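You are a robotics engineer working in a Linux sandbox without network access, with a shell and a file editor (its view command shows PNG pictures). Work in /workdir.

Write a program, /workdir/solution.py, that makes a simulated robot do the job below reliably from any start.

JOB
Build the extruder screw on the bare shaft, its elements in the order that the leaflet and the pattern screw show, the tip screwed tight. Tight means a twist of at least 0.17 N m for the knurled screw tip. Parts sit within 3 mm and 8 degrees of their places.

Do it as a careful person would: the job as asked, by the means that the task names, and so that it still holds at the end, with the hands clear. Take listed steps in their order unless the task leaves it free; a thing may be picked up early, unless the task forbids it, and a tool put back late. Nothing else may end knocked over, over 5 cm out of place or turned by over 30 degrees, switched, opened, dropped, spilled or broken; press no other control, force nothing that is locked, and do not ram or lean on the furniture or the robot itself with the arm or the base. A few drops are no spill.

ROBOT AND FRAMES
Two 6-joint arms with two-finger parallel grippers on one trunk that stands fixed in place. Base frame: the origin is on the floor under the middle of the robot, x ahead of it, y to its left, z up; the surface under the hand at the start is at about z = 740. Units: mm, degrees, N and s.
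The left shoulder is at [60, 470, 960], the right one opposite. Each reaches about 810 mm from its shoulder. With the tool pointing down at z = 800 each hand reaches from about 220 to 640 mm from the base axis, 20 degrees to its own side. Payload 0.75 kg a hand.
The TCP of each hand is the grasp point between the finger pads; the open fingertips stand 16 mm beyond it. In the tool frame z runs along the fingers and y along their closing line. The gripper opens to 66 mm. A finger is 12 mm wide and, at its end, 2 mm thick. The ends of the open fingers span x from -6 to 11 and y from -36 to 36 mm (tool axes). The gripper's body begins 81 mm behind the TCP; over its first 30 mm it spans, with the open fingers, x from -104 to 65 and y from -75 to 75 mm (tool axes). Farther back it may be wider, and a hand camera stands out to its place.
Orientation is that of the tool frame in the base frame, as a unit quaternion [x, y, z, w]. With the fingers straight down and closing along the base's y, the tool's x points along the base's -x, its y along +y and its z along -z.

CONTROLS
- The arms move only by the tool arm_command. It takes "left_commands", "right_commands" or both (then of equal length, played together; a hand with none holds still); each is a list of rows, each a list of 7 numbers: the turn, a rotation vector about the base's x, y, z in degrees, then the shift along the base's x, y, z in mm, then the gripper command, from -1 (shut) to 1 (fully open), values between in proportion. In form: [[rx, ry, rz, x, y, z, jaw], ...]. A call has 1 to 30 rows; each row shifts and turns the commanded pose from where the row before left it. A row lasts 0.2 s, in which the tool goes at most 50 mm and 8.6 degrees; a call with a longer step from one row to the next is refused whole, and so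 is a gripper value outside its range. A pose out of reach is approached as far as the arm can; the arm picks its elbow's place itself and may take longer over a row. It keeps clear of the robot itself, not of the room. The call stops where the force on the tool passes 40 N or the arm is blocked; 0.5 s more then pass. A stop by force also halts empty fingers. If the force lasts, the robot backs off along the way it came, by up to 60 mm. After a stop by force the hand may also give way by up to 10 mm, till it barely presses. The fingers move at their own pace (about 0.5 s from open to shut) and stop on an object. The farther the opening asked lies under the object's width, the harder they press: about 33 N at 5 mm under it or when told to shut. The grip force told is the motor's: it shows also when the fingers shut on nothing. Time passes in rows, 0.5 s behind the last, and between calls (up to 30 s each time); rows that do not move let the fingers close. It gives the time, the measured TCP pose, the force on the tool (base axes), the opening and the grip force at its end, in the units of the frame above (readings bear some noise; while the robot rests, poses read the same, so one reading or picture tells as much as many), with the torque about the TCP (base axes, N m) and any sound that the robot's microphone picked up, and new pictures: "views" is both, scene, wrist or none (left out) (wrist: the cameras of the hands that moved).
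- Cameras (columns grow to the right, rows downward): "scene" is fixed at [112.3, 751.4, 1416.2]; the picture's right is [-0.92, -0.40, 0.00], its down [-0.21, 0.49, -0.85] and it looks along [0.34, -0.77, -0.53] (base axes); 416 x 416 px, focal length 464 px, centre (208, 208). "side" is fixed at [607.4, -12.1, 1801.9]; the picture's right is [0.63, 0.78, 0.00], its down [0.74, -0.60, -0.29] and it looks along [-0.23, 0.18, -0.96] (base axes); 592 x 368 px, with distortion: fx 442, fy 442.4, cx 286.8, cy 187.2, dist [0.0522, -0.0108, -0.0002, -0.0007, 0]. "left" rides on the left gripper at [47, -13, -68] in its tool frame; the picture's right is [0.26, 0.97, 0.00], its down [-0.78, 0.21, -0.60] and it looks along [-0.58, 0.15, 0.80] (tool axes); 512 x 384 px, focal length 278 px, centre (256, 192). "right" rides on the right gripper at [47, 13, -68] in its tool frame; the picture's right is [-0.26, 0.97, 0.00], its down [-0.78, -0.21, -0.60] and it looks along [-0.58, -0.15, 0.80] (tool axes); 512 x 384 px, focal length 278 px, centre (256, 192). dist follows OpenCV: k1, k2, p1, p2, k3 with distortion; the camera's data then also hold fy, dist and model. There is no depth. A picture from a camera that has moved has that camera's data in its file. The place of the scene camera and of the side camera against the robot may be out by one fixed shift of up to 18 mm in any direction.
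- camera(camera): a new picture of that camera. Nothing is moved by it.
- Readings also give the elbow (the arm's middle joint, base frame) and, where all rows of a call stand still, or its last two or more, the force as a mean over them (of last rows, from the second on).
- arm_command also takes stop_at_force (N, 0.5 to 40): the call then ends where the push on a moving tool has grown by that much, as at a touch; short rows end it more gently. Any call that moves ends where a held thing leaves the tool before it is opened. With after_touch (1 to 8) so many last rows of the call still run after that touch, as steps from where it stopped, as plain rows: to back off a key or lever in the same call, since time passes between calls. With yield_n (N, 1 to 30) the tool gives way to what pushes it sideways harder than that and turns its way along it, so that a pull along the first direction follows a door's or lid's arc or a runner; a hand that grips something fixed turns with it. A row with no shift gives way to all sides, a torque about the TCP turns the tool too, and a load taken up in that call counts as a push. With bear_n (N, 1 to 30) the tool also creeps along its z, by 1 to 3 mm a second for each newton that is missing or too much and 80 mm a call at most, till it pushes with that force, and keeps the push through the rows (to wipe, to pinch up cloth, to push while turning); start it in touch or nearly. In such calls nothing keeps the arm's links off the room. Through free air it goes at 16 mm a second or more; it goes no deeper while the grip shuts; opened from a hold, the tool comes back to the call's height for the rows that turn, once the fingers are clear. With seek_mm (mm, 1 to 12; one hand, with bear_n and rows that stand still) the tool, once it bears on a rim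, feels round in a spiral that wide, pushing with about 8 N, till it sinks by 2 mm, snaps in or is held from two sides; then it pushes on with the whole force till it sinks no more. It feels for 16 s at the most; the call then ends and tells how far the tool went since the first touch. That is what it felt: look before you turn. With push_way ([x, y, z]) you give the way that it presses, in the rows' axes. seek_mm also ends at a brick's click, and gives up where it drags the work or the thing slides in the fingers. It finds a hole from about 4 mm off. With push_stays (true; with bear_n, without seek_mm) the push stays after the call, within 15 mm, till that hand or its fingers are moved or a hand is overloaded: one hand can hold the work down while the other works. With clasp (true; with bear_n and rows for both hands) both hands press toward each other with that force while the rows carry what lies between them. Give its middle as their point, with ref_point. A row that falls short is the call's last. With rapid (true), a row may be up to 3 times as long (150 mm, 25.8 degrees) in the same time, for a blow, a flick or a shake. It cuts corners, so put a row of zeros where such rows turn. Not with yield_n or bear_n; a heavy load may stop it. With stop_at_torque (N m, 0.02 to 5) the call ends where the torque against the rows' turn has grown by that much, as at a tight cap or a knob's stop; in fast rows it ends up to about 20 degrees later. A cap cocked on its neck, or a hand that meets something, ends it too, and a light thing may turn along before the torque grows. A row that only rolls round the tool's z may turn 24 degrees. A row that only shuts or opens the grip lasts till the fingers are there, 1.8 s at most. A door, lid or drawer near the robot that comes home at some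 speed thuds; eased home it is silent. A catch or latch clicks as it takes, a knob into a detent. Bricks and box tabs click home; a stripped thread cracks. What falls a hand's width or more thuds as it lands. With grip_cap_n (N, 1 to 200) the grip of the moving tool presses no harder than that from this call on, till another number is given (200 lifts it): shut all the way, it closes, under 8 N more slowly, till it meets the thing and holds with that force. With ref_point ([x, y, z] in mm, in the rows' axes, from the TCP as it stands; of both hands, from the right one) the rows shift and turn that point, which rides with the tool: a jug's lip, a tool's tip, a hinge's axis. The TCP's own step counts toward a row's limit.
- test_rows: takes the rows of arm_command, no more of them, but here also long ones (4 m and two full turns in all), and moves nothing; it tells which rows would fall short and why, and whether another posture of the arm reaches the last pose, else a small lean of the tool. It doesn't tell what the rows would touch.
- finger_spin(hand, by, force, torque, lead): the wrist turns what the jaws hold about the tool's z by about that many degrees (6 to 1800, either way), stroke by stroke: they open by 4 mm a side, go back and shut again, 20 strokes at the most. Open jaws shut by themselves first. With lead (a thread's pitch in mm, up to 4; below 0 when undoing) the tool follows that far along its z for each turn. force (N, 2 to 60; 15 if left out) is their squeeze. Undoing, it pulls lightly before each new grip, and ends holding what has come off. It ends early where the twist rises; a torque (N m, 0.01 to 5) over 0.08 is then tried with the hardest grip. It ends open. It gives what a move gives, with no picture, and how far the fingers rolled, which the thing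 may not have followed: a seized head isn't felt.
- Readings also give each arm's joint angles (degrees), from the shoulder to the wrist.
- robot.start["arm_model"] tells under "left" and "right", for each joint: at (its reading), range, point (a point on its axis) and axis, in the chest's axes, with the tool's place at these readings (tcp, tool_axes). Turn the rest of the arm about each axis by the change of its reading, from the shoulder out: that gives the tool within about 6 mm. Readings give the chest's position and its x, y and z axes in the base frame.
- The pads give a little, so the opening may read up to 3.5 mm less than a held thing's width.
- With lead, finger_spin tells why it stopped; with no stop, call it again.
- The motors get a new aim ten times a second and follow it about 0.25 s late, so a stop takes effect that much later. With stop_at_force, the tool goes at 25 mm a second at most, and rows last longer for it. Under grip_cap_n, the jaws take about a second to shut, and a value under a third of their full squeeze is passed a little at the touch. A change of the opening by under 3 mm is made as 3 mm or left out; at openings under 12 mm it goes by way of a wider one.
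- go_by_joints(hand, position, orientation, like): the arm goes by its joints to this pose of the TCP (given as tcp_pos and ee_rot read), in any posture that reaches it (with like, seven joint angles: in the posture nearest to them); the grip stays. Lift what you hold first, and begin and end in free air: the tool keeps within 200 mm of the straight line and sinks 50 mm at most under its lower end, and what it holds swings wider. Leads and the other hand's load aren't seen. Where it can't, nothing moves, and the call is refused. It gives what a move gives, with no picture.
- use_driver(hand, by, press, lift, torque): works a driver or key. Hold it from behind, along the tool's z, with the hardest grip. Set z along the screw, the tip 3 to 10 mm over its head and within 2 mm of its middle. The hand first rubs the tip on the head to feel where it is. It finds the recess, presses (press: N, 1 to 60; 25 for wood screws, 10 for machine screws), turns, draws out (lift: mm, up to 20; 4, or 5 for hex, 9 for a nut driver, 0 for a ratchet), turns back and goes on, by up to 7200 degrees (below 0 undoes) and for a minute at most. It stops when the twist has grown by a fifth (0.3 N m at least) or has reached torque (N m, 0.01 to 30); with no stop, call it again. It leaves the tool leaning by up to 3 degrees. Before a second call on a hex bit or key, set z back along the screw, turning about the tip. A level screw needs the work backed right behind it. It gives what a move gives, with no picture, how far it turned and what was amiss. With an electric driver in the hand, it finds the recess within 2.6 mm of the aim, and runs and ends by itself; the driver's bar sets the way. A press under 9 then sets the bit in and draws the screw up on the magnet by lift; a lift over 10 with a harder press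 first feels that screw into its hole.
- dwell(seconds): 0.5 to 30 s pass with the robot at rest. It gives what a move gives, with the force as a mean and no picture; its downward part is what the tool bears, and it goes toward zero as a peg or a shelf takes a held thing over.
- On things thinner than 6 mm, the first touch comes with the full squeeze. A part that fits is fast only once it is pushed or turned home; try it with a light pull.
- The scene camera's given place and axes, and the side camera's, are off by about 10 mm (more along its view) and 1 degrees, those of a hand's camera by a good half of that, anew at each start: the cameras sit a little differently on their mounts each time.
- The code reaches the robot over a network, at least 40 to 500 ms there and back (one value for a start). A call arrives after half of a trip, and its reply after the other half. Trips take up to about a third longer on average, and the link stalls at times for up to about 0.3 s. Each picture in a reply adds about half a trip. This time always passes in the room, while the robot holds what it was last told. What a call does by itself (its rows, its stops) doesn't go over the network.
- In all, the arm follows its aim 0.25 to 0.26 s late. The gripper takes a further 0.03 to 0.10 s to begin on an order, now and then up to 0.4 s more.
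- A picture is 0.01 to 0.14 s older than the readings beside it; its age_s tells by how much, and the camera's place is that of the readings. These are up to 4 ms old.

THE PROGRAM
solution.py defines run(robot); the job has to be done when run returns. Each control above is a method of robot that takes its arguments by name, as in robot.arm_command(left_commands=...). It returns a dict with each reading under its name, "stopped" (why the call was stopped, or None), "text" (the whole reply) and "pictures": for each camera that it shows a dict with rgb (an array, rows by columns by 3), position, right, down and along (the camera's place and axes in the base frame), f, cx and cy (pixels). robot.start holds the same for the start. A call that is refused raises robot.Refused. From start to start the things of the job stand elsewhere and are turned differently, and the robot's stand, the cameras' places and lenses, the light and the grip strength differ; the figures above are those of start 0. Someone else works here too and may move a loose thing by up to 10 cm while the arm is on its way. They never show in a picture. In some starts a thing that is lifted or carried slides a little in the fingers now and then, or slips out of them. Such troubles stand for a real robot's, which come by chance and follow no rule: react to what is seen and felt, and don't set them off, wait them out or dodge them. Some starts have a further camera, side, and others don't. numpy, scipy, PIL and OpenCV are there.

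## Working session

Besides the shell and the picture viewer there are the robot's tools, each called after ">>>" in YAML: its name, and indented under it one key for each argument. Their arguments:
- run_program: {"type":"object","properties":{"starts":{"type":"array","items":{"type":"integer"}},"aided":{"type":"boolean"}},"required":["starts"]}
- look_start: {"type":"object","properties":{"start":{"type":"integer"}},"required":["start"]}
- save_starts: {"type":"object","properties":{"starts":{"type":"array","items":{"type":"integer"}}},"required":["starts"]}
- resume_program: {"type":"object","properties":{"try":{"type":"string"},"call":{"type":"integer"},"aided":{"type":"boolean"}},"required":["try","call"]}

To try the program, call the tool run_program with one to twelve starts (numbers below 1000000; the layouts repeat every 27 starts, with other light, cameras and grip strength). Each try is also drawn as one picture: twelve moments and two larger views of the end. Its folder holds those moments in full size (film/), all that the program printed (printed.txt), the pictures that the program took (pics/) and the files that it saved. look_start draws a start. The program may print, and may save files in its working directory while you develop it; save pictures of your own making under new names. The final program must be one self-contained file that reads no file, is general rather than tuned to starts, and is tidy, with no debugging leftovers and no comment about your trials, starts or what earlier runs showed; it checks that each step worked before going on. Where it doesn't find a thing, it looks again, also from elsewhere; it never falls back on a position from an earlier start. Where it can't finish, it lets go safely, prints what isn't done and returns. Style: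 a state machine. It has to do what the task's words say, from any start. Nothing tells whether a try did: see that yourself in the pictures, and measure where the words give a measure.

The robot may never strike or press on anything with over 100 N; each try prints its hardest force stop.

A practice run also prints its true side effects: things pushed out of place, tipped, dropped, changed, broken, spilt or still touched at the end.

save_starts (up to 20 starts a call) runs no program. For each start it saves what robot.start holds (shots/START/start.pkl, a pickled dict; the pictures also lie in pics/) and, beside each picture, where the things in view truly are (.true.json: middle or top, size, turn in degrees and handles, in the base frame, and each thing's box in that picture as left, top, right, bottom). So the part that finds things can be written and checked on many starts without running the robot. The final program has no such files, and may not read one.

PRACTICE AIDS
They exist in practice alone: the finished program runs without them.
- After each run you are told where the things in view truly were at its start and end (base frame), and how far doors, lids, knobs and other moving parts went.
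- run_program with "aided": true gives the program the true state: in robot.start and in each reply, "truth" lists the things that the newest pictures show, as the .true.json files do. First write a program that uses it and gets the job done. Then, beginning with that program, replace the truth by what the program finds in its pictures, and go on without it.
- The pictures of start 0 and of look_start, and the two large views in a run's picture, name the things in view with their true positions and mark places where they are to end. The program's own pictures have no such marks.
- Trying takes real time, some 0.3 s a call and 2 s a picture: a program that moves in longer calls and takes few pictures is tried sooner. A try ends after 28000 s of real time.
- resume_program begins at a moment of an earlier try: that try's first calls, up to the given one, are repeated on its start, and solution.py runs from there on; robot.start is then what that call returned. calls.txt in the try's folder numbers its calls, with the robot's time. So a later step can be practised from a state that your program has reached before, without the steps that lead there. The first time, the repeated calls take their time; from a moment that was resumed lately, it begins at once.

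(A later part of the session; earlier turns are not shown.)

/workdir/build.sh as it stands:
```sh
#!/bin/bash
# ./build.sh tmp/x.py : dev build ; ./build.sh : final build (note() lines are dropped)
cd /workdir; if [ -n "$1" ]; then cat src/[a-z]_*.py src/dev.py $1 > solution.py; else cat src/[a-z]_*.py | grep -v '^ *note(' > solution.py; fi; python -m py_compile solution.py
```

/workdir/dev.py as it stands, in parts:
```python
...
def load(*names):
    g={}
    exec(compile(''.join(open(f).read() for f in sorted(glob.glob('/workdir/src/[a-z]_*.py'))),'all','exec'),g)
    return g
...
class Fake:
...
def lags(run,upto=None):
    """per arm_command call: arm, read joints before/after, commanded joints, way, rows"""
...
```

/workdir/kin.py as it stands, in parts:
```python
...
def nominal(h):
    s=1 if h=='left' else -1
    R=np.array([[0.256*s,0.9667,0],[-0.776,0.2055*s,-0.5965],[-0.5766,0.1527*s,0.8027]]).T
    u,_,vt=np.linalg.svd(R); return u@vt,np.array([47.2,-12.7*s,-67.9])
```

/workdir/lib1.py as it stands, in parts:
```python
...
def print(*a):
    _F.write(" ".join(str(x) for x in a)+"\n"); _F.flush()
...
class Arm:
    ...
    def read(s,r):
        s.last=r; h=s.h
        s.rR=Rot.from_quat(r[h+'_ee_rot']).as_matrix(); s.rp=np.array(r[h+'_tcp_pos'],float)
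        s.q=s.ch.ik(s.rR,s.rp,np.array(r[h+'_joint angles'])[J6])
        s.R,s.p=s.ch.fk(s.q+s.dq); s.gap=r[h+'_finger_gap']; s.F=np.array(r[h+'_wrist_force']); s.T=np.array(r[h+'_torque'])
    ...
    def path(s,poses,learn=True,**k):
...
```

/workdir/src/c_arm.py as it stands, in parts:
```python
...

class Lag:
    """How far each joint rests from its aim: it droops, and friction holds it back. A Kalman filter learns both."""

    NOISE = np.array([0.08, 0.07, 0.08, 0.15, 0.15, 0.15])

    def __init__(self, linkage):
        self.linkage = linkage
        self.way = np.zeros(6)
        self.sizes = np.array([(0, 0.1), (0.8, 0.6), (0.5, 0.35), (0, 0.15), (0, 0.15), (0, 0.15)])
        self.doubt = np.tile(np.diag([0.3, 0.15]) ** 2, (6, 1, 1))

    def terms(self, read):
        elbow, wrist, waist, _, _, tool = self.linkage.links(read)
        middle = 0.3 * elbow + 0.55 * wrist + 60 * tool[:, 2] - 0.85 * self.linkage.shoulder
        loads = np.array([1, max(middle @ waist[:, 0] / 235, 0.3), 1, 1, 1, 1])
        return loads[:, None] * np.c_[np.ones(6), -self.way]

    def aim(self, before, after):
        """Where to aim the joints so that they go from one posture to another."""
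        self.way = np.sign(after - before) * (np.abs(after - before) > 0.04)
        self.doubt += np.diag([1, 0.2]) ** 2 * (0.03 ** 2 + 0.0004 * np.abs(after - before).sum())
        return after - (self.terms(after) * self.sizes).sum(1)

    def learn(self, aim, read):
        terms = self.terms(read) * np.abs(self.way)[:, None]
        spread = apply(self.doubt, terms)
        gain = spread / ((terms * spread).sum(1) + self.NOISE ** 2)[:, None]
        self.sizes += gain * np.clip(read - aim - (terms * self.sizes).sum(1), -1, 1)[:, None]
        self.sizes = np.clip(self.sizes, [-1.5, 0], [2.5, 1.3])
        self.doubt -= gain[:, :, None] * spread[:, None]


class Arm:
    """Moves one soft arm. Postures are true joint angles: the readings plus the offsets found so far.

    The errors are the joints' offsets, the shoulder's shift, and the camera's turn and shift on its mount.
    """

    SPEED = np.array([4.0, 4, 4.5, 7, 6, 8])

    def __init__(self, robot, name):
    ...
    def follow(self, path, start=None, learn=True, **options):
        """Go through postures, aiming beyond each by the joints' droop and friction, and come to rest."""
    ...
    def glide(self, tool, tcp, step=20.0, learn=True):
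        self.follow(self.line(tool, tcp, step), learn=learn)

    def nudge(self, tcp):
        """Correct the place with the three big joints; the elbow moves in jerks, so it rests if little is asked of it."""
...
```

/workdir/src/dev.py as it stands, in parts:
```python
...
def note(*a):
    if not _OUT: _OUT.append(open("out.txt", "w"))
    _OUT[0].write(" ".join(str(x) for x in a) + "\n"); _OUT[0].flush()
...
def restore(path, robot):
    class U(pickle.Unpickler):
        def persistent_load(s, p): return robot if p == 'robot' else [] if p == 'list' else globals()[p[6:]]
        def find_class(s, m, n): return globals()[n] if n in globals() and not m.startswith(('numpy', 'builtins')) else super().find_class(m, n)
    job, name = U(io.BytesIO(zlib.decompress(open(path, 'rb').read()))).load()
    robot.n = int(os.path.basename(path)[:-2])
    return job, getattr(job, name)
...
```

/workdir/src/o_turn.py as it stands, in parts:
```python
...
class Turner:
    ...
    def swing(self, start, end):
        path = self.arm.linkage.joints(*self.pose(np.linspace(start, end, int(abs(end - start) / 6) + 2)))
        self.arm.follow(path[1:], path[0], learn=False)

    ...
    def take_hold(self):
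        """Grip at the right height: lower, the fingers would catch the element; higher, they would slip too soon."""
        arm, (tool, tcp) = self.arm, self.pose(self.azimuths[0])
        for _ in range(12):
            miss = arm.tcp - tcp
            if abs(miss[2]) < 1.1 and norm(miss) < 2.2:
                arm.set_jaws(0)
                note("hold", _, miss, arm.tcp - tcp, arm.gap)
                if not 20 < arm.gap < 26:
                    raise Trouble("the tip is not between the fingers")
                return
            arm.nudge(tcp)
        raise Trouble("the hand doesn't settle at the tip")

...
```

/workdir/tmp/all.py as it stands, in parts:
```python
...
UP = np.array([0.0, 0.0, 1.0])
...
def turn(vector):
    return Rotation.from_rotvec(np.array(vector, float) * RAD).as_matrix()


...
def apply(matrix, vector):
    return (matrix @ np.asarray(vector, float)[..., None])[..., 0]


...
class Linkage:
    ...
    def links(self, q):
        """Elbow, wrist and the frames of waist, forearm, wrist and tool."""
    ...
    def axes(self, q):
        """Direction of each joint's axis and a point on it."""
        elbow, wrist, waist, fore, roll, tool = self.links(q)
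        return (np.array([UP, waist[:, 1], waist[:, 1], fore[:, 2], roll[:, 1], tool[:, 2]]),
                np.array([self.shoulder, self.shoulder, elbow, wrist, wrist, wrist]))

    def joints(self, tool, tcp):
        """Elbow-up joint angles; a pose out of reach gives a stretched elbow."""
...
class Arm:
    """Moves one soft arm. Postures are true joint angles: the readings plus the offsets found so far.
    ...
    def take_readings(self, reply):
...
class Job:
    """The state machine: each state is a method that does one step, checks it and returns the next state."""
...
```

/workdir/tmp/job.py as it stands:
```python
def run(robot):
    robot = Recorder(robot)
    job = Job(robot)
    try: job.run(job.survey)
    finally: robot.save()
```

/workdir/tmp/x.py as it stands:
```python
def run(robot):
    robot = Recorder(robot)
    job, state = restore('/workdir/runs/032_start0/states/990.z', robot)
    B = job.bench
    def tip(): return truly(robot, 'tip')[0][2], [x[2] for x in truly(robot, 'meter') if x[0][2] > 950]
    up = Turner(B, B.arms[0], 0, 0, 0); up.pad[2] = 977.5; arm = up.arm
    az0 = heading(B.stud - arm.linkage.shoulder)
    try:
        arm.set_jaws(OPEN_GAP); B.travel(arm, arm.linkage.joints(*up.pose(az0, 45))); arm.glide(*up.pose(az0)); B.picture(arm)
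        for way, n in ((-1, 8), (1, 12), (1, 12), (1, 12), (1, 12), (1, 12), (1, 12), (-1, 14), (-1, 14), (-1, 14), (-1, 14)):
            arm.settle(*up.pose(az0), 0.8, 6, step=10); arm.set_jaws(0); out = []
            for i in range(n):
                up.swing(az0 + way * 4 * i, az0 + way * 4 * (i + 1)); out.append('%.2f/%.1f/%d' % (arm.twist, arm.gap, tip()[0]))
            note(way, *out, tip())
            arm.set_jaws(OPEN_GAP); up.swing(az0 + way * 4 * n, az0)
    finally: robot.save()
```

```bash
cd /workdir && cat runs/033_start0/out.txt
```

```text
-1 0.07/22.4/123 0.17/22.2/123 0.32/22.1/123 0.50/22.2/123 0.40/22.6/123 0.31/22.9/123 0.28/23.0/123 0.23/22.9/123 (123.0, [87.0])
1 -0.38/22.9/123 -0.32/23.0/123 -0.25/23.1/123 -0.24/23.0/123 -0.17/22.8/123 -0.12/22.6/123 -0.23/22.6/123 -0.34/22.6/123 -0.36/22.8/123 -0.36/22.9/123 -0.32/23.0/123 -0.27/23.1/123 (123.0, [87.0])
1 -0.34/22.9/123 -0.29/23.0/124 -0.26/23.1/124 -0.21/23.0/124 -0.17/22.8/124 -0.15/22.7/124 -0.21/22.6/124 -0.32/22.6/124 -0.26/22.7/124 -0.34/22.9/124 -0.36/23.0/124 -0.20/23.1/124 (124.0, [87.0])
1 -0.28/22.9/124 -0.34/23.0/124 -0.26/23.1/124 -0.19/23.0/124 -0.11/22.7/124 -0.15/22.7/124 -0.20/22.6/124 -0.35/22.4/124 -0.36/22.6/124 -0.36/22.8/124 -0.38/23.0/124 -0.23/22.9/124 (124.0, [87.0])
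1 -0.39/22.7/124 -0.36/22.9/124 -0.27/23.0/124 -0.17/22.9/124 -0.13/22.7/124 -0.07/22.2/124 -0.22/22.0/124 -0.34/22.0/124 -0.38/22.2/124 -0.38/22.6/124 -0.37/22.7/124 -0.06/22.6/124 (124.0, [87.0])
1 -0.41/22.7/124 -0.31/22.9/124 -0.22/23.0/124 -0.21/22.9/124 -0.14/22.7/124 -0.02/22.3/124 -0.09/22.1/124 -0.30/22.0/124 -0.47/22.2/125 -0.47/22.6/125 -0.39/22.7/125 -0.20/22.7/125 (125.0, [87.0])
1 -0.46/22.7/125 -0.36/22.9/125 -0.25/23.0/125 -0.22/22.9/125 -0.14/22.7/125 0.01/22.3/125 -0.07/22.1/125 -0.37/22.1/125 -0.49/22.2/125 -0.45/22.6/125 -0.37/22.7/125 -0.34/22.8/125 (125.0, [87.0])
-1 0.11/22.6/125 0.20/22.4/125 0.33/22.3/125 0.39/22.6/125 0.40/22.8/125 0.36/22.9/125 0.19/22.7/125 0.24/22.6/125 0.34/22.4/125 0.21/22.1/125 0.31/21.9/125 0.23/21.3/125 0.06/20.4/125 -0.01/18.9/125 (125.0, [87.0])
-1 -0.02/22.2/125 0.29/22.1/125 0.45/22.1/125 0.49/22.2/125 0.43/22.6/125 0.43/22.8/125 0.33/22.7/125 0.19/22.3/125 0.28/22.0/125 0.36/21.9/125 0.37/21.8/125 0.22/22.0/125 0.08/21.7/125 0.03/21.4/125 (125.0, [87.0])
-1 0.15/22.6/125 0.25/22.6/125 0.33/22.6/125 0.37/22.8/125 0.35/22.9/125 0.29/23.0/125 0.27/23.1/125 0.18/23.0/125 0.17/22.8/125 0.13/22.4/125 0.25/22.6/125 0.25/22.3/125 0.39/22.6/125 0.36/22.7/125 (125.0, [87.0])
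-1 0.13/22.6/125 0.24/22.1/125 0.53/22.1/125 0.53/22.2/125 0.47/22.6/125 0.43/22.8/125 0.14/22.6/125 0.18/22.2/125 0.28/22.0/125 0.39/21.9/125 0.20/22.0/125 0.22/22.1/125 0.37/22.1/125 0.27/22.1/125 (125.0, [87.0])
```

```bash
cd /workdir
cat > tmp/k.py <<'E'
from dev import *
st,log=pickle.load(open('runs/032_start0/log.pkl','rb'))
a=Arm(Fake(st),'right'); 
c=a.command
for i,(n,k,r) in enumerate(log[:282]):
    if n=='arm_command':
        q0=a.read.copy(); c0=a.nominal.joints(*a.command)
        for row in np.array(k['right_commands']): a.command=turn(row[:3])@a.command[0],a.command[1]+row[3:6]
        a.take_readings(r)
        if i>262: print(i,len(k['right_commands']),'dcmd',(a.nominal.joints(*a.command)-c0),'dq',(a.read-q0),a.read_pose[1])
E
./py tmp/k.py
```

```text
263 7 dcmd [ 2.34  3.18 -5.66 -7.31  8.11 13.07] dq [ 2.3   3.49 -6.36 -6.72  8.82 12.01] [393.7  85.5 980.1]
264 7 dcmd [ 1.93  4.83 -8.78 -4.18 10.02  9.1 ] dq [ 1.9   5.24 -9.51 -3.97 10.37  8.5 ] [392.7  86.9 978.4]
265 1 dcmd [0. 0. 0. 0. 0. 0.] dq [ 0.03  0.06  0.09 -0.1  -0.01  0.1 ] [392.6  86.8 977.3]
266 19 dcmd [ -19.49    0.62   -1.21   74.35    1.36 -120.67] dq [ -19.6    -0.59    1.24   75.1    -0.91 -120.27] [399.8  86.4 994.3]
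267 1 dcmd [ 0.5  -2.47  1.57 -0.92 -1.49  0.05] dq [ 0.18 -0.14  0.28 -0.33 -0.84 -0.11] [400.5  87.7 994.2]
268 2 dcmd [ 0.12 -0.67  1.02 -0.33 -0.84 -0.08] dq [ 0.07 -0.65  0.8  -0.56 -0.47  0.02] [400.5  86.2 995.4]
269 1 dcmd [ 0.2  -0.26 -0.17 -0.56 -0.5   0.03] dq [ 0.23 -0.08 -0.22 -0.55 -0.27  0.22] [400.3  87.5 997. ]
270 1 dcmd [ 0.14 -0.3   0.48 -0.55 -0.28  0.24] dq [ 0.1  -0.22  0.11 -0.51 -0.4   0.24] [401.1  87.6 998.2]
271 2 dcmd [ 0.16 -0.31  0.52 -0.51 -0.4   0.26] dq [ 0.29 -1.02  1.63 -0.56 -1.13 -0.06] [399.3  86.6 998.7]
272 1 dcmd [ 0.18  1.63  0.12 -0.59 -1.08  0.02] dq [ 0.12  0.01  0.09 -0.43 -0.89 -0.11] [401.3  87.8 998.3]
273 2 dcmd [ 0.17 -2.24  1.22 -0.41 -0.94 -0.13] dq [ 0.18 -0.46  1.01 -0.49 -0.94  0.09] [401.2  87.3 996.8]
274 1 dcmd [ 0.19 -0.39  0.68 -0.49 -0.94  0.12] dq [ 0.25 -0.29  0.46 -0.65 -0.91  0.01] [401.5  88.1 996.9]
275 2 dcmd [ 0.2  -0.48  0.78 -0.65 -0.92  0.04] dq [ 0.12 -0.37  0.6  -0.63 -0.61  0.25] [401.9  87.4 996.6]
276 2 dcmd [ 0.21 -0.38  0.56 -0.63 -0.62  0.28] dq [ 0.2  -0.49  0.85 -0.4  -1.08 -0.06] [402.   87.6 997. ]
277 2 dcmd [ 0.2  -0.45  0.86 -0.41 -1.08 -0.03] dq [ 0.3  -0.5   0.91 -0.74 -0.83  0.18] [400.9  87.3 996.1]
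278 1 dcmd [ 0.21 -0.33  0.58 -0.74 -0.83  0.21] dq [ 0.16 -0.2   0.3  -0.55 -0.75  0.17] [401.7  87.8 996.5]
279 1 dcmd [0. 0. 0. 0. 0. 0.] dq [ 0.   -0.   -0.02 -0.01  0.01  0.01] [401.7  87.8 996.6]
280 5 dcmd [-1.15 -3.81 -0.76 -1.7   3.45  1.84] dq [-0.94 -3.81  0.04 -1.47  3.05  1.51] [ 402.5   72.6 1031.8]
```

```bash
cd /workdir && cat > tmp/k.py <<'E'
from dev import *
for run,h in (('024_start0','left'),('024_start0','right'),('023_start30','left'),('023_start30','right'),('023_start51','left'),('023_start51','right')):
    L=lags(run); D=[]
    for a,b in zip(L,L[1:]):
        if a['h']==h==b['h'] and b['gap']>35 and a['gap']>35 and not np.abs(b['rows'][:,:6]).any() and len(a['C'])>2:
            k=a['arm'].nominal; q=b['q']; el,wr,_,_,_,tool=k.links(q); sp,pv=k.axes(q)
            hand=wr+tool@[-15,0,90]
            T=lambda p: (np.cross(p-pv,-UP)*sp).sum(1)/100
            D.append((q-b['C'][-1],np.sign(a['C'][-1]-a['C'][-2]),T(hand),T(wr),T(el)))
    D=np.array(D)
    print(run,h,len(D))
    for j in range(6):
        y=D[:,0,j]; w=D[:,1,j]
        A0=np.c_[np.ones(len(y)),-w]; g=D[:,2,j] if j>2 else D[:,2,j]*0.65+0.2*D[:,3,j]+(0.3*D[:,4,j] if j==1 else 0)
        A1=np.c_[np.ones(len(y)),g,-w,-w*abs(g)]
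        o=[]
        for A in (A0,A1):
            c=np.linalg.lstsq(A,y,rcond=None)[0]; o+=[c,round(np.std(y-A@c),2)]
        print('  j',j+1,*o,'g',g.min().round(1),g.max().round(1))
E
./py tmp/k.py
```

```text
024_start0 left 39
  j 1 [-0.03  0.13] 0.12 [-0.03  0.    0.13  0.  ] 0.12 g 0.0 0.0
  j 2 [0.95 0.48] 0.29 [0.09 0.22 0.27 0.08] 0.21 g 1.5 5.9
  j 3 [0.39 0.25] 0.28 [ 0.57 -0.06  1.03 -0.33] 0.26 g 1.5 2.8
  j 4 [0.   0.22] 0.25 [-0.02 -0.14  0.01  0.78] 0.21 g -0.6 0.7
  j 5 [-0.01  0.1 ] 0.21 [-0.01 -0.14  0.07  0.25] 0.21 g -0.3 0.4
  j 6 [-0.04  0.16] 0.27 [-0.06  0.5   0.02 23.7 ] 0.26 g -0.0 0.0
024_start0 right 13
  j 1 [0.07 0.07] 0.1 [0.07 0.   0.07 0.  ] 0.1 g 0.0 0.0
  j 2 [0.9  0.71] 0.22 [ 0.48  0.1  -0.47  0.28] 0.15 g 3.5 5.3
  j 3 [0.85 0.53] 0.23 [ 1.09 -0.07 -0.37  0.36] 0.22 g 1.7 2.8
  j 4 [-0.21  0.14] 0.28 [-0.17  0.12 -0.    0.71] 0.27 g -0.3 0.4
  j 5 [-0.13  0.27] 0.22 [-0.32  0.92  0.23  0.03] 0.15 g -0.0 0.4
  j 6 [0.16 0.21] 0.25 [ 0.17 -8.13  0.22 -4.93] 0.25 g -0.0 0.0
023_start30 left 35
  j 1 [-0.03  0.06] 0.09 [-0.03  0.    0.06  0.  ] 0.09 g 0.0 0.0
  j 2 [0.92 0.59] 0.29 [ 0.3   0.16 -0.09  0.18] 0.21 g 1.5 5.8
  j 3 [0.68 0.27] 0.31 [-0.23  0.38  0.16  0.04] 0.28 g 1.8 2.8
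  j 4 [0.03 0.18] 0.22 [0.02 0.17 0.11 0.24] 0.21 g -0.5 0.4
  j 5 [-0.14  0.15] 0.2 [-0.22  0.43  0.06  0.38] 0.18 g -0.2 0.5
  j 6 [-0.02  0.28] 0.26 [ -0.02  11.23   0.3  -10.67] 0.26 g -0.0 0.0
023_start30 right 22
  j 1 [0.   0.13] 0.11 [0.   0.   0.13 0.  ] 0.11 g 0.0 0.0
  j 2 [1.02 0.53] 0.38 [ 0.04  0.23  0.59 -0.01] 0.33 g 2.1 5.6
  j 3 [0.64 0.28] 0.28 [ 0.46  0.08  1.04 -0.31] 0.26 g 1.6 2.8
  j 4 [0.09 0.18] 0.27 [ 0.07 -0.61  0.1   0.84] 0.26 g -0.7 0.4
  j 5 [-0.15  0.06] 0.17 [-0.26  0.53  0.18 -0.46] 0.14 g -0.2 0.4
  j 6 [-0.05  0.18] 0.32 [ -0.06 -46.7    0.26   3.96] 0.21 g -0.0 0.0
023_start51 left 25
  j 1 [-0.1   0.13] 0.1 [-0.1   0.    0.13  0.  ] 0.1 g 0.0 0.0
  j 2 [1.13 0.61] 0.29 [ 0.2   0.21 -0.02  0.15] 0.24 g 3.0 5.9
  j 3 [0.36 0.36] 0.36 [-0.22  0.26  1.17 -0.35] 0.33 g 1.8 2.8
  j 4 [0.09 0.17] 0.23 [ 0.1   0.58  0.11 -0.06] 0.2 g -0.4 0.4
  j 5 [0.15 0.2 ] 0.31 [0.15 0.02 0.13 0.36] 0.3 g -0.3 0.4
  j 6 [-0.17  0.13] 0.2 [-0.18 26.49  0.06 22.06] 0.17 g -0.0 0.0
023_start51 right 25
  j 1 [0.01 0.03] 0.13 [0.01 0.   0.03 0.  ] 0.13 g 0.0 0.0
  j 2 [1.02 0.6 ] 0.28 [0.14 0.21 0.64 0.01] 0.21 g 2.4 5.5
  j 3 [0.37 0.41] 0.32 [ 0.36  0.01  1.16 -0.32] 0.29 g 1.6 2.9
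  j 4 [-0.02  0.1 ] 0.28 [ 0.04  0.62  0.06 -0.17] 0.26 g -0.7 0.4
  j 5 [-0.05  0.1 ] 0.28 [-0.12  0.35  0.14 -0.24] 0.27 g -0.2 0.5
  j 6 [0.04 0.23] 0.3 [  0.05  16.97   0.27 -10.93] 0.29 g -0.0 0.0
```

```bash
cd /workdir && cat > tmp/k.py <<'E'
from dev import *
st,log=pickle.load(open('runs/032_start0/log.pkl','rb'))
for n in (572,851,854,990):
    job,s=restore(f'runs/032_start0/states/{n}.z',Fake(st)); a=job.bench.arms[1]
    print(n,a.lag.sizes.T,a.read-a.nominal.joints(*a.command))
job,s=restore(f'runs/032_start0/states/572.z',Fake(st)); a=job.bench.arms[1]
for i,(n,k,r) in enumerate(log[:282]):
    if n=='arm_command' and 'right_commands' in k:
        for row in np.array(k['right_commands']): a.command=turn(row[:3])@a.command[0],a.command[1]+row[3:6]
        a.take_readings(r)
        if i<16 or i%15==0: print(i,a.gap,a.read-a.nominal.joints(*a.command),a.read)
E
./py tmp/k.py
```

```text
572 [[0.   0.8  0.5  0.   0.   0.  ]
 [0.1  0.6  0.35 0.15 0.15 0.15]] [-0.03  0.17  1.44 -0.08 -0.39 -0.27]
851 [[ 0.18  0.57  1.4   0.3   0.21 -0.08]
 [ 0.11  0.52  0.22  0.2   0.18  0.16]] [ 0.08  1.89  1.04 -0.25 -0.54  0.09]
854 [[ 0.18  0.51  1.69 -0.18 -0.74 -0.18]
 [ 0.11  0.52  0.48  0.18  0.23  0.17]] [ 0.18  0.88  1.03 -0.4  -0.07  0.11]
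990 [[-0.17  0.55  1.24 -0.29 -0.02 -0.38]
 [ 0.15  0.51  0.43  0.17  0.25  0.17]] [-0.02  1.8   1.67 -0.12 -0.27 -0.55]
0 43.5 [-0.02  0.2   1.4  -0.1  -0.42 -0.16] [ 53.27  30.09  52.4   18.42  65.18 -27.23]
1 43.5 [-0.    0.51  0.72  0.63  0.49 -0.26] [ 68.99  41.64  44.15 -30.93  67.89  52.58]
2 43.5 [ 0.22  0.29  0.47  0.43  0.35 -0.25] [ 67.72  44.19  46.36 -32.38  63.01  54.68]
3 43.5 [ 0.2   0.35  0.4   0.58  0.41 -0.31] [ 67.7   44.25  46.29 -32.23  63.08  54.62]
5 43.5 [ 0.11  0.19  1.49 -0.33 -0.21 -0.  ] [ 47.93  44.33  46.54  42.46  63.28 -64.49]
6 43.5 [ 0.12 -0.06  2.03 -0.15 -0.68 -0.26] [ 47.94  44.08  47.07  42.64  62.81 -64.74]
8 43.5 [-0.14  2.3   0.25 -0.22  0.41 -0.12] [ 47.95  43.73  46.71  42.12  63.02 -64.78]
9 43.5 [-0.01  0.17  0.7  -0.35  0.05  0.18] [ 48.32  43.79  46.8   41.48  62.85 -64.51]
10 22.9 [-0.01  0.06  1.01 -0.25 -0.37  0.1 ] [ 48.31  43.68  47.11  41.58  62.44 -64.6 ]
11 22.9 [ 0.    2.12  0.64 -0.2   0.21 -0.39] [ 49.98  38.86  56.08  38.29  52.67 -56.29]
12 22.8 [-0.01  1.92  1.1   0.2  -0.3  -0.51] [ 52.32  35.26  62.63  31.61  43.65 -43.87]
13 22.8 [-0.03  2.04  0.83  0.16  0.02 -0.36] [ 54.97  33.4   65.86  20.28  38.04 -26.48]
14 22.8 [ 0.04  2.1   0.72 -0.09  0.16  0.09] [57.88 32.78 66.93  5.08 35.91 -4.91]
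15 22.8 [-0.01  0.18  0.83  0.18  0.08 -0.04] [60.69 33.5  65.65 -9.72 38.23 16.22]
30 22.1 [ 0.04  0.25  1.06  0.29  0.12 -0.53] [ 63.34  35.73  61.87 -21.13  44.06  33.22]
45 44.3 [ 0.06  0.22  1.28  0.3  -0.17  0.19] [ 67.66  44.13  46.85 -32.58  62.5   55.45]
60 22.8 [ 0.05  0.28  0.94 -0.04 -0.11  0.33] [60.7  33.7  65.39 -9.95 38.04 16.59]
75 22.8 [ 0.12  2.29  0.34 -0.4   0.62  0.68] [ 55.06  33.83  65.22  19.72  38.63 -25.44]
90 22.1 [ 0.17  2.14  0.35 -0.66  0.2   0.57] [57.98 32.94 66.42  4.51 35.95 -4.42]
105 22.2 [0.15 0.3  0.84 0.03 0.66 0.62] [ 65.82  39.28  55.41 -28.69  52.98  47.15]
120 22.9 [0.04 0.25 1.07 0.08 0.08 0.1 ] [ 65.76  39.01  55.96 -28.65  52.4   46.64]
135 43.7 [ 0.23  0.    1.88 -0.63 -0.85  0.14] [ 48.03  44.15  47.03  42.28  62.43 -64.62]
150 44.1 [ 0.06  2.14  0.91 -0.38  0.01  0.03] [ 48.42  43.14  47.37  41.18  62.36 -64.49]
165 44.2 [ 0.01  1.88  0.95 -0.27 -0.22 -0.19] [ 48.41  43.22  47.02  41.13  62.17 -64.57]
180 43.8 [0.05 0.64 0.78 0.35 0.45 0.07] [ 67.73  44.28  46.34 -32.53  63.12  55.34]
195 43.9 [ 0.09  2.2   0.48 -0.46 -0.12 -0.  ] [ 48.35  43.6   47.24  41.39  61.92 -64.83]
210 22.6 [ 0.24  2.13  0.49 -0.74  0.27  0.81] [ 52.47  35.5   61.95  30.67  44.23 -42.55]
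225 23.1 [ 0.21  1.88  0.84 -0.59  0.28  0.86] [57.97 32.81 66.78  4.57 36.02 -4.13]
240 22.7 [ 0.1   0.52  0.96  0.35  0.22 -0.04] [ 67.73  44.08  46.75 -32.53  62.89  55.23]
255 43.5 [ 0.02  0.7   1.23 -0.24 -0.45 -0.1 ] [ 48.44  43.02  48.47  41.51  60.58 -64.82]
270 43.8 [-0.03  2.21  0.63 -0.22 -0.19  0.15] [ 48.68  42.82  48.52  40.3   60.09 -64.41]
```

```bash
cd /workdir && python - <<'E'
p='/workdir/src/c_arm.py'; s=open(p).read()
a=s.index("class Lag:"); b=s.index("class Arm:")
s=s[:a]+'''class Lag:
    """How far each joint rests from its aim: it droops, and friction holds it back.

    A Kalman filter learns both for the shoulder and the elbow, which bear the arm's weight.
    """

    NOISE = np.array([1, 0.1, 0.22, 1, 1, 1])
    DRIFT = np.array([0, 1, 1, 0, 0, 0])[:, None, None] * np.diag([1, 0.15])

    def __init__(self, linkage):
        self.linkage = linkage
        self.way = np.zeros(6)
        self.sizes = np.array([(0, 0.1), (0.75, 0.55), (0.55, 0.33), (0, 0.17), (0, 0.17), (0, 0.17)])
        self.doubt = 0.06 * self.DRIFT

    def terms(self, read):
        elbow, wrist, waist, _, _, tool = self.linkage.links(read)
        middle = 0.3 * elbow + 0.55 * wrist + 60 * tool[:, 2] - 0.85 * self.linkage.shoulder
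        loads = np.array([1, max(middle @ waist[:, 0] / 235, 0.3), 1, 1, 1, 1])
        return loads[:, None] * np.c_[np.ones(6), -self.way]

    def aim(self, before, after):
        """Where to aim the joints so that they go from one posture to another."""
        self.way = np.sign(after - before) * (np.abs(after - before) > 0.04)
        self.doubt += self.DRIFT * (0.0005 + 0.0001 * np.abs(after - before).sum())
        return after - (self.terms(after) * self.sizes).sum(1)

    def learn(self, aim, read):
        terms = self.terms(read) * np.abs(self.way)[:, None]
        spread = apply(self.doubt, terms)
        gain = spread / ((terms * spread).sum(1) + self.NOISE ** 2)[:, None]
        self.sizes += gain * np.clip(read - aim - (terms * self.sizes).sum(1), -0.7, 0.7)[:, None]
        self.sizes = np.clip(self.sizes, [-0.5, 0.05], [2, 1.2])
        self.doubt -= gain[:, :, None] * spread[:, None]


'''+s[b:]
open(p,'w').write(s)
p='/workdir/src/o_turn.py'; s=open(p).read()
s=s.replace("self.arm.follow(path[1:], path[0], learn=False)","self.arm.follow(path[1:], path[0], learn=self.arm.jaw > 0)")
s=s.replace('''            arm.nudge(tcp)
''','''            if count % 4 == 3:
                arm.glide(tool, tcp + 8 * UP)
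                arm.glide(tool, tcp, step=4)
            else:
                arm.nudge(tcp)
''').replace("for _ in range(12):","for count in range(16):").replace('note("hold", _,','note("hold", count,')
open(p,'w').write(s)
E
./build.sh tmp/job.py
```

```text
(no output)
```

>>> run_program:
  starts: [1,7,10]
  aided: true

```text
start 1: the program ran to its end; ended at 1605 s after 960 calls; force stops 0; side effects: none; picture: runs/034_start1/film.png
truly, at the start (base frame, mm): feed element middle [485.0, 310.0, 752.0], turned -177.0 degrees; feed element middle [477.0, 111.0, 752.0], turned -139.0 degrees; metering element middle [287.0, 409.0, 748.0], turned -19.0 degrees; kneading block middle [506.0, 186.0, 750.0], turned -56.0 degrees; kneading block middle [292.0, 183.0, 750.0], turned 76.0 degrees; reverse element middle [211.0, 248.0, 746.0], turned 42.0 degrees; feed element middle [348.0, -155.0, 752.0], turned -170.0 degrees; metering element middle [258.0, 326.0, 748.0], turned -22.0 degrees; toothed mixer middle [361.0, 48.0, 747.0], turned -29.0 degrees; metering element middle [345.0, 316.0, 748.0], turned -115.0 degrees; metering element middle [543.0, 415.0, 748.0], turned 175.0 degrees; knurled screw tip middle [289.0, -99.0, 752.0], turned 80.0 degrees
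truly, at the end (base frame, mm): feed element middle [390.0, 200.0, 776.0], turned -91.0 degrees; feed element middle [390.0, 200.0, 800.0], turned 89.0 degrees; metering element middle [390.0, 200.0, 958.0], turned 90.0 degrees; kneading block middle [390.0, 200.0, 858.0], turned 89.0 degrees; kneading block middle [390.0, 200.0, 838.0], turned 89.0 degrees; reverse element middle [390.0, 200.0, 874.0], turned -91.0 degrees; feed element middle [390.0, 200.0, 892.0], turned -91.0 degrees; metering element middle [390.0, 200.0, 942.0], turned 90.0 degrees; toothed mixer middle [390.0, 200.0, 927.0], turned -90.0 degrees; metering element middle [390.0, 200.0, 912.0], turned 91.0 degrees; metering element middle [390.0, 200.0, 820.0], turned -91.0 degrees; knurled screw tip middle [390.0, 200.0, 980.0], turned -52.0 degrees
The screw is built and its tip is tight.

start 7: the program ran to its end; ended at 2175 s after 1339 calls; force stops 0; side effects: none; picture: runs/034_start7/film.png
truly, at the start (base frame, mm): feed element middle [547.0, 371.0, 752.0], turned -70.0 degrees; feed element middle [579.0, 163.0, 752.0], turned 24.0 degrees; metering element middle [344.0, -67.0, 748.0], turned 99.0 degrees; kneading block middle [361.0, 43.0, 750.0], turned 147.0 degrees; kneading block middle [358.0, -268.0, 750.0], turned -158.0 degrees; reverse element middle [587.0, -82.0, 746.0], turned 13.0 degrees; feed element middle [508.0, -277.0, 752.0], turned 66.0 degrees; metering element middle [655.0, 251.0, 748.0], turned -73.0 degrees; toothed mixer middle [471.0, -104.0, 747.0], turned -99.0 degrees; metering element middle [408.0, -39.0, 748.0], turned -108.0 degrees; metering element middle [500.0, 192.0, 748.0], turned 111.0 degrees; knurled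 screw tip middle [441.0, 216.0, 752.0], turned 127.0 degrees
truly, at the end (base frame, mm): feed element middle [490.0, 0.0, 800.0], turned -90.0 degrees; feed element middle [490.0, 0.0, 892.0], turned 89.0 degrees; metering element middle [490.0, 0.0, 912.0], turned 90.0 degrees; kneading block middle [490.0, 0.0, 858.0], turned 90.0 degrees; kneading block middle [490.0, 0.0, 838.0], turned -93.0 degrees; reverse element middle [490.0, 0.0, 874.0], turned 89.0 degrees; feed element middle [490.0, 0.0, 776.0], turned 90.0 degrees; metering element middle [490.0, 0.0, 942.0], turned -90.0 degrees; toothed mixer middle [490.0, 0.0, 927.0], turned -90.0 degrees; metering element middle [490.0, 0.0, 820.0], turned -90.0 degrees; metering element middle [490.0, 0.0, 958.0], turned 90.0 degrees; knurled screw tip middle [490.0, 0.0, 980.0], turned -15.0 degrees
thread: the feed doesn't go on the shaft's flats
thread: the metering doesn't go on the shaft's flats
thread: the metering doesn't go on the shaft's flats
thread: right arm: stopped in row 4 (right hand): the held thing left the tool; the commanded pose is now the measured one
pick: the mixer is no longer where it was
thread: the mixer doesn't go on the shaft's flats
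thread: the mixer doesn't go on the shaft's flats
tighten: the hand doesn't settle at the tip
tighten: the hand doesn't settle at the tip
The screw is built and its tip is tight.

start 10: the program ran to its end; ended at 1655 s after 960 calls; force stops 0; side effects: none; picture: runs/034_start10/film.png
truly, at the start (base frame, mm): feed element middle [445.0, -213.0, 752.0], turned -16.0 degrees; feed element middle [501.0, -254.0, 752.0], turned 7.0 degrees; metering element middle [299.0, -288.0, 748.0], turned -113.0 degrees; kneading block middle [553.0, -112.0, 750.0], turned -79.0 degrees; kneading block middle [218.0, -92.0, 750.0], turned 131.0 degrees; reverse element middle [337.0, -98.0, 746.0], turned -147.0 degrees; feed element middle [323.0, -215.0, 752.0], turned 164.0 degrees; metering element middle [373.0, 102.0, 748.0], turned -81.0 degrees; toothed mixer middle [370.0, -37.0, 747.0], turned 95.0 degrees; metering element middle [508.0, -27.0, 748.0], turned -6.0 degrees; metering element middle [265.0, -328.0, 748.0], turned -13.0 degrees; knurled screw tip middle [385.0, -261.0, 752.0], turned 114.0 degrees
truly, at the end (base frame, mm): feed element middle [417.0, -134.0, 892.0], turned -135.0 degrees; feed element middle [417.0, -134.0, 800.0], turned 45.0 degrees; metering element middle [417.0, -134.0, 820.0], turned 45.0 degrees; kneading block middle [417.0, -134.0, 858.0], turned -135.0 degrees; kneading block middle [417.0, -134.0, 838.0], turned 45.0 degrees; reverse element middle [417.0, -134.0, 874.0], turned -136.0 degrees; feed element middle [417.0, -134.0, 776.0], turned -135.0 degrees; metering element middle [417.0, -134.0, 942.0], turned -135.0 degrees; toothed mixer middle [417.0, -134.0, 927.0], turned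 -135.0 degrees; metering element middle [417.0, -134.0, 958.0], turned 45.0 degrees; metering element middle [417.0, -134.0, 912.0], turned -135.0 degrees; knurled screw tip middle [417.0, -134.0, 980.0], turned 15.0 degrees; pellet jar middle [389.0, -728.0, 820.0], turned -150.0 degrees
thread: the reverse doesn't go on the shaft's flats
The screw is built and its tip is tight.
```

```bash
cd /workdir
grep -n -B16 -m3 "flats" runs/034_start7/out.txt | cut -c1-130; grep -B16 -m1 "flats" runs/034_start10/out.txt | cut -c1-130
```

```text
57-lower [484.88  -2.72 963.6 ] [ 0.15 -1.45 -1.01] [1.1, 0.1, 3.9]
58-lower [484.88  -2.72 958.6 ] [ 0.03 -1.08  2.09] [12.9, -12.2, 1.1]
59-lower [484.88  -2.72 953.6 ] [ 0.37 -1.86  6.41] [7.2, -3.8, 7.5]
60-lower [485.25  -4.58 962.  ] [-0.02  0.16 -1.22] [8.4, -9.6, -1.1]
61-lower [485.25  -4.58 957.  ] [ 0.3  -0.02  3.77] [9.0, -9.3, 2.5]
62-lower [485.55  -4.61 962.77] [-0.4  -0.13 -2.37] [-15.3, 14.0, -1.5]
63-lower [485.55  -4.61 957.77] [-0.38 -0.31  2.86] [7.0, -4.9, 0.4]
64-lower [485.55  -4.61 952.77] [ 0.   -0.75  7.39] [2.2, -0.9, 10.5]
65-lower [485.55  -5.36 962.16] [ 0.26  0.97 -1.42] [9.7, -8.8, 1.4]
66-lower [485.55  -5.36 957.16] [0.37 0.95 3.57] [9.7, -9.8, 2.3]
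67-lower [485.92  -4.4  962.73] [-1.32 -0.43 -2.58] [-14.6, 12.4, -2.4]
68-lower [485.92  -4.4  957.73] [-1.27 -0.67  2.63] [13.3, -10.7, 4.5]
69-lower [485.92  -4.4  952.73] [-0.74 -1.21  6.7 ] [1.6, 1.2, 14.3]
70-lower [485.18  -5.61 961.43] [ 0.38  0.61 -1.59] [10.8, -9.9, 1.0]
71-lower [485.18  -5.61 956.43] [0.44 0.58 3.33] [8.6, -8.9, 2.8]
72-lower [485.18  -5.61 951.43] [ 0.71 -0.29  6.37] [-0.5, 3.0, 13.8]
73:TROUBLE the feed doesn't go on the shaft's flats
--
107-lower [484.17  -2.66 958.87] [ 0.68 -0.5   3.72] [4.8, -5.3, 2.9]
108-lower [484.85  -3.16 964.58] [-0.99 -0.46 -1.39] [-7.5, 10.6, -2.7]
109-lower [484.85  -3.16 959.58] [ 0.11 -0.32  0.41] [5.7, -7.5, 2.8]
110-lower [484.85  -3.16 954.58] [ 0.65 -0.48  4.72] [-1.7, 0.1, 6.9]
111-lower [485.5   -3.64 961.3 ] [ 0.11 -1.07 -1.2 ] [8.8, -11.1, 1.0]
112-lower [485.5   -3.64 956.3 ] [ 0.13 -0.9   3.3 ] [9.9, -11.2, 2.8]
113-lower [485.5   -3.64 951.3 ] [ 0.39 -0.93  8.11] [-4.0, 5.4, 6.8]
114-lower [485.89  -4.57 961.4 ] [ 0.3   0.5  -0.12] [-9.5, 12.2, -3.1]
115-lower [485.89  -4.57 956.4 ] [-0.04  0.47  3.19] [10.1, -12.4, 2.0]
116-lower [485.89  -4.57 951.4 ] [0.84 0.5  7.4 ] [-8.2, 10.8, 5.9]
117-lower [486.72  -4.07 960.81] [-1.2  -0.92 -0.76] [-12.2, 12.9, -2.1]
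118-lower [486.72  -4.07 955.81] [-0.9  -0.87  2.83] [4.2, -3.3, 8.2]
119-lower [486.72  -4.07 950.81] [-0.59 -1.48  6.75] [-3.0, 2.4, 11.6]
120-lower [486.13  -5.55 959.55] [ 0.21  0.53 -1.38] [-10.4, 12.0, -2.0]
121-lower [486.13  -5.55 954.55] [0.63 0.56 3.33] [3.7, -3.4, 5.7]
122-lower [486.13  -5.55 949.55] [1.   0.53 8.04] [-0.2, -1.5, 10.1]
123:TROUBLE the metering doesn't go on the shaft's flats
--
133-lower [484.9   -1.63 963.81] [ 0.57 -1.34  1.33] [0.5, -0.6, 3.8]
134-lower [484.9   -1.63 958.81] [ 0.59 -0.79  4.43] [3.2, -4.3, 1.3]
135-lower [485.49  -2.42 965.25] [-0.12 -1.35  0.08] [-6.0, 9.8, -1.3]
136-lower [485.49  -2.42 960.25] [-0.13 -0.88  0.61] [5.1, -6.7, 1.3]
137-lower [485.49  -2.42 955.25] [ 1.11 -1.4   4.85] [-2.7, 1.6, 7.6]
138-lower [486.6   -3.82 962.09] [-0.8  -0.73 -1.22] [3.5, -5.2, -3.1]
139-lower [486.6   -3.82 957.09] [-0.18 -1.18  2.59] [-3.3, 1.7, 9.6]
140-lower [486.6   -3.82 952.09] [ 0.31 -1.3   5.9 ] [-2.9, 4.4, 8.4]
141-lower [486.91  -5.12 960.  ] [ 0.23  0.74 -0.98] [-8.6, 11.8, -1.5]
142-lower [486.91  -5.12 955.  ] [0.57 0.53 3.37] [-5.4, 5.3, 5.1]
143-lower [486.91  -5.12 950.  ] [1.52 0.33 7.52] [-4.1, 3.2, 9.7]
144-lower [488.42  -4.79 959.52] [-2.13 -0.79 -1.13] [-13.2, 12.6, -1.1]
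145-lower [488.42  -4.79 954.52] [-1.32 -1.21  3.09] [1.9, -1.3, 5.9]
146-lower [488.42  -4.79 949.52] [-0.91 -1.47  7.69] [-4.9, 5.4, 10.5]
147-lower [487.52  -6.26 959.21] [0.33 0.48 0.12] [-11.9, 13.0, -0.6]
148-lower [487.52  -6.26 954.21] [0.56 0.12 3.65] [-5.6, 4.1, 8.8]
149:TROUBLE the metering doesn't go on the shaft's flats
lower [ 419.23 -136.89  963.85] [0.55 0.75 0.11] [0.7, 1.3, 3.3]
lower [ 419.23 -136.89  958.85] [0.5  0.56 3.1 ] [9.7, 9.0, 4.2]
lower [ 419.23 -136.89  953.85] [-0.77  0.53  5.98] [2.4, 4.2, 10.3]
lower [ 418.46 -136.36  961.83] [ 0.53  0.31 -0.39] [-5.8, -3.5, -1.1]
lower [ 418.46 -136.36  956.83] [-0.27 -0.06  2.81] [5.0, 4.4, 9.3]
lower [ 418.46 -136.36  951.83] [-0.51 -0.24  7.31] [-2.5, -1.9, 14.4]
lower [ 417.95 -136.59  961.14] [ 1.   0.8 -0.5] [-3.3, -4.0, -0.3]
lower [ 417.95 -136.59  956.14] [0.86 0.62 4.21] [8.7, 8.4, 4.0]
lower [ 418.8  -135.97  962.35] [0.49 0.6  4.77] [-3.0, -2.9, -1.9]
lower [ 418.8  -135.97  957.35] [-0.63 -0.12  2.21] [1.6, 2.2, 13.4]
lower [ 418.8  -135.97  952.35] [-0.93 -0.09  4.6 ] [-1.0, -0.4, 12.8]
lower [ 417.88 -136.06  958.94] [0.78 0.66 3.5 ] [-6.6, -6.0, -2.9]
lower [ 417.88 -136.06  953.94] [0.25 0.26 2.32] [1.6, 1.4, 10.3]
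lower [ 417.88 -136.06  948.94] [0.11 0.46 7.01] [3.8, 3.1, 10.6]
lower [ 417.99 -135.6   957.95] [0.76 1.27 0.3 ] [-9.0, -8.5, -1.9]
lower [ 417.99 -135.6   952.95] [0.61 1.12 5.07] [8.7, 7.3, 5.3]
TROUBLE the reverse doesn't go on the shaft's flats
```

```bash
cd /workdir && grep -A22 "left the tool" runs/034_start7/out.txt | cut -c1-170; grep -B8 "left the tool" runs/034_start7/out.txt | cut -c1-170; for r in 1 7 10; do grep "^strokes" runs/034_start$r/out.txt; grep ^hold runs/034_start$r/out.txt | awk '{printf "%s ", $2}'; echo; grep "^stroke .*True" runs/034_start$r/out.txt | cut -c1-140; grep "^sight tip .*(" runs/034_start$r/out.txt | cut -c1-150;  done
```

```text
TROUBLE right arm: stopped in row 4 (right hand): the held thing left the tool; the commanded pose is now the measured one
STATE recover 474 46
STATE check 477 46
check reverse 0.57 [ 0.78  0.14 -0.11]
STATE plan 480 46
move left feed [574.14 161.76 752.  ] -35 70 3.4 None
STATE pick 480 46
sight feed 0.71 1.0 [-0.02  0.12  1.05] [-0.04  0.03 -0.47]
sight feed 0.71 1.0 [-0.    0.14  1.31] [-0.02  0.01 -0.4 ]
at grasp [ 0.29 -1.14  2.78] [0.02 0.03 0.44]
grip feed 0.78 0.78 0.75 [-0.06 -0.25  1.1 ] [ 0.16  0.14 -0.73] [-0.06 -0.27  1.24] [ 0.18  0.17 -0.76]
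STATE thread 498 46
grip feed 0.64 0.65 0.76 [ 0.58 -0.32 -0.41] [ 0.04  1.65 -5.02] [ 0.57 -0.35 -0.41] [-0.01  1.89 -5.05]
stud True
grip feed 0.69 0.69 0.74 [ 0.01 -0.29 -0.28] [ 0.05  0.02 -0.85] [ 0.01 -0.29 -0.34] [ 0.05  0.01 -0.96]
stud True
shaft [484.3   -2.23 750.  ] [-0.09  0.06 -0.21]
hover [-1.34 -0.2   7.95]
lower [484.21  -2.18 968.79] [-1.17  1.82 -1.18] [13.4, -18.0, 2.3]
lower [483.03  -0.35 963.79] [-0.8   0.54  1.53] [13.0, -17.2, 1.7]
lower [483.03  -0.35 958.79] [-0.57 -1.14 -1.14] [-4.1, 6.4, -0.8]
lower [483.03  -0.35 953.79] [-0.46 -1.37  1.35] [11.2, -14.3, 3.3]
lower [483.03  -0.35 948.79] [ 0.33 -1.53 -0.32] [6.0, -6.8, 4.8]
lower [484.04   1.14 952.77] [0.72 0.09 3.26] [-1.4, -2.4, 9.3]
lower [484.04   1.14 947.77] [1.07 1.24 6.73] [0.3, -1.3, 10.6]
lower [485.12   2.38 956.5 ] [-1.79  0.99 -5.87] [12.9, 8.9, 7.1]
lower [485.12   2.38 951.5 ] [-1.58  0.9   0.76] [17.2, 12.8, 2.7]
lower [485.12   2.38 946.5 ] [-1.95  0.68  4.79] [15.5, 11.1, 3.9]
lower [483.16   3.07 953.29] [ 3.2   2.63 -1.66] [17.3, 17.3, -4.2]
lower [483.16   3.07 948.29] [3.47 2.89 3.39] [19.9, 18.2, -0.1]
lower [483.16   3.07 943.29] [3.85 2.9  7.98] [8.7, 9.2, 4.6]
TROUBLE right arm: stopped in row 4 (right hand): the held thing left the tool; the commanded pose is now the measured one
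strokes left 45 [ 60  50  40  30  20  10   0 -10 -20]
2 0 0 0 0 0 0 2 0 0 0 0 0 0 0 0 0 0 0 2 0 0 0 0 1 0 0 0 1 0 0 
stroke [23.2 22.9 23.2] True [-0.96 -1.18  1.14] [([390.0, 200.0, 981.0], 0, -125.0)]
stroke [22.9 22.9 22.9 22.9 22.9 22.9 23.2] True [-0.63 -0.55  1.21] [([390.0, 200.0, 980.0], 0, -52.0)]
stroke [22.6 22.6 23.2] True [1.   0.43 0.24] [([390.0, 200.0, 980.0], 0, -52.0)]
sight tip 0.56 0.42 [389.52 201.76 987.03] [389.51 201.62 958.25] 6.28 [([390.0, 200.0, 986.0], 0, 77.0)]
sight tip 0.5 0.49 [389.52 202.51 986.82] [389.63 201.94 957.57] 6.75 [([390.0, 200.0, 986.0], 0, 77.0)]
sight tip 0.52 0.25 [389.62 202.49 980.69] [390.01 202.46 957.72] 0.47 [([390.0, 200.0, 980.0], 0, -52.0)]
strokes left 45 [  0 -10 -20 -30 -40 -50 -60 -70 -80 -90]
strokes left 45 [  0 -10 -20 -30 -40 -50 -60 -70 -80 -90]
strokes left 45 [  0 -10 -20 -30 -40 -50 -60 -70 -80 -90]
14 2 1 6 0 0 0 0 0 0 0 1 2 0 1 2 5 2 3 11 0 3 1 0 0 1 1 0 
stroke [22.5 22.5 22.7 23. ] True [-1.44  1.1   0.34] [([490.0, 0.0, 980.0], 0, -15.0)]
stroke [23.  22.7 22.5 23. ] True [-3.32  2.31 -0.16] [([490.0, 0.0, 980.0], 0, -15.0)]
stroke [23.  22.7 22.5 23. ] True [-4.19  2.71  0.32] [([490.0, 0.0, 980.0], 0, -15.0)]
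sight tip 0.56 0.48 [484.42  -1.85 986.45] [484.36  -2.35 957.08] 6.87 [([490.0, 0.0, 986.0], 0, 118.0)]
sight tip 0.53 0.51 [484.08  -2.4  985.89] [484.48  -2.68 956.72] 6.67 [([490.0, 0.0, 986.0], 0, 118.0)]
sight tip 0.52 0.55 [484.26  -1.89 986.2 ] [484.2   -2.19 957.43] 6.26 [([490.0, 0.0, 986.0], 0, -67.0)]
sight tip 0.54 0.51 [484.01  -2.37 985.3 ] [484.55  -2.6  956.66] 6.13 [([490.0, 0.0, 986.0], 0, -67.0)]
sight tip 0.58 0.33 [484.18  -2.03 981.24] [484.03  -2.2  957.37] 1.38 [([490.0, 0.0, 981.0], 0, 91.0)]
sight tip 0.55 0.37 [483.68  -2.12 980.79] [484.48  -2.43 956.61] 1.68 [([490.0, 0.0, 981.0], 0, 91.0)]
sight tip 0.56 0.28 [483.32  -2.34 979.77] [484.13  -2.56 957.05] 0.22 [([490.0, 0.0, 980.0], 0, -15.0)]
strokes right 35 [ 50  40  30  20  10   0 -10 -20 -30 -40]
0 0 0 0 0 0 0 0 0 0 0 0 0 0 2 0 0 0 1 2 2 2 1 2 0 0 2 
stroke [22.8 22.8 22.4 22.8] True [0.73 0.89 0.31] [([417.0, -134.0, 982.0], 0, -165.0)]
stroke [22.8 22.8 22.8 22.8 22.8 22.8 22.8 22.8 22.8 23.1] True [ 0.25 -0.07 -0.35] [([417.0, -134.0, 980.0], 0, 15.0)]
stroke [22.4 22.8] True [-0.9  -0.58 -0.53] [([417.0, -134.0, 980.0], 0, 15.0)]
sight tip 0.52 0.47 [ 416.43 -136.77  986.3 ] [ 416.27 -136.24  957.65] 6.15 [([417.0, -134.0, 986.0], 0, 139.0)]
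sight tip 0.64 0.47 [ 416.79 -137.15  986.51] [ 417.08 -137.01  957.37] 6.63 [([417.0, -134.0, 986.0], 0, 139.0)]
sight tip 0.62 0.33 [ 416.41 -137.49  980.49] [ 416.92 -137.32  957.59] 0.41 [([417.0, -134.0, 980.0], 0, 15.0)]
```

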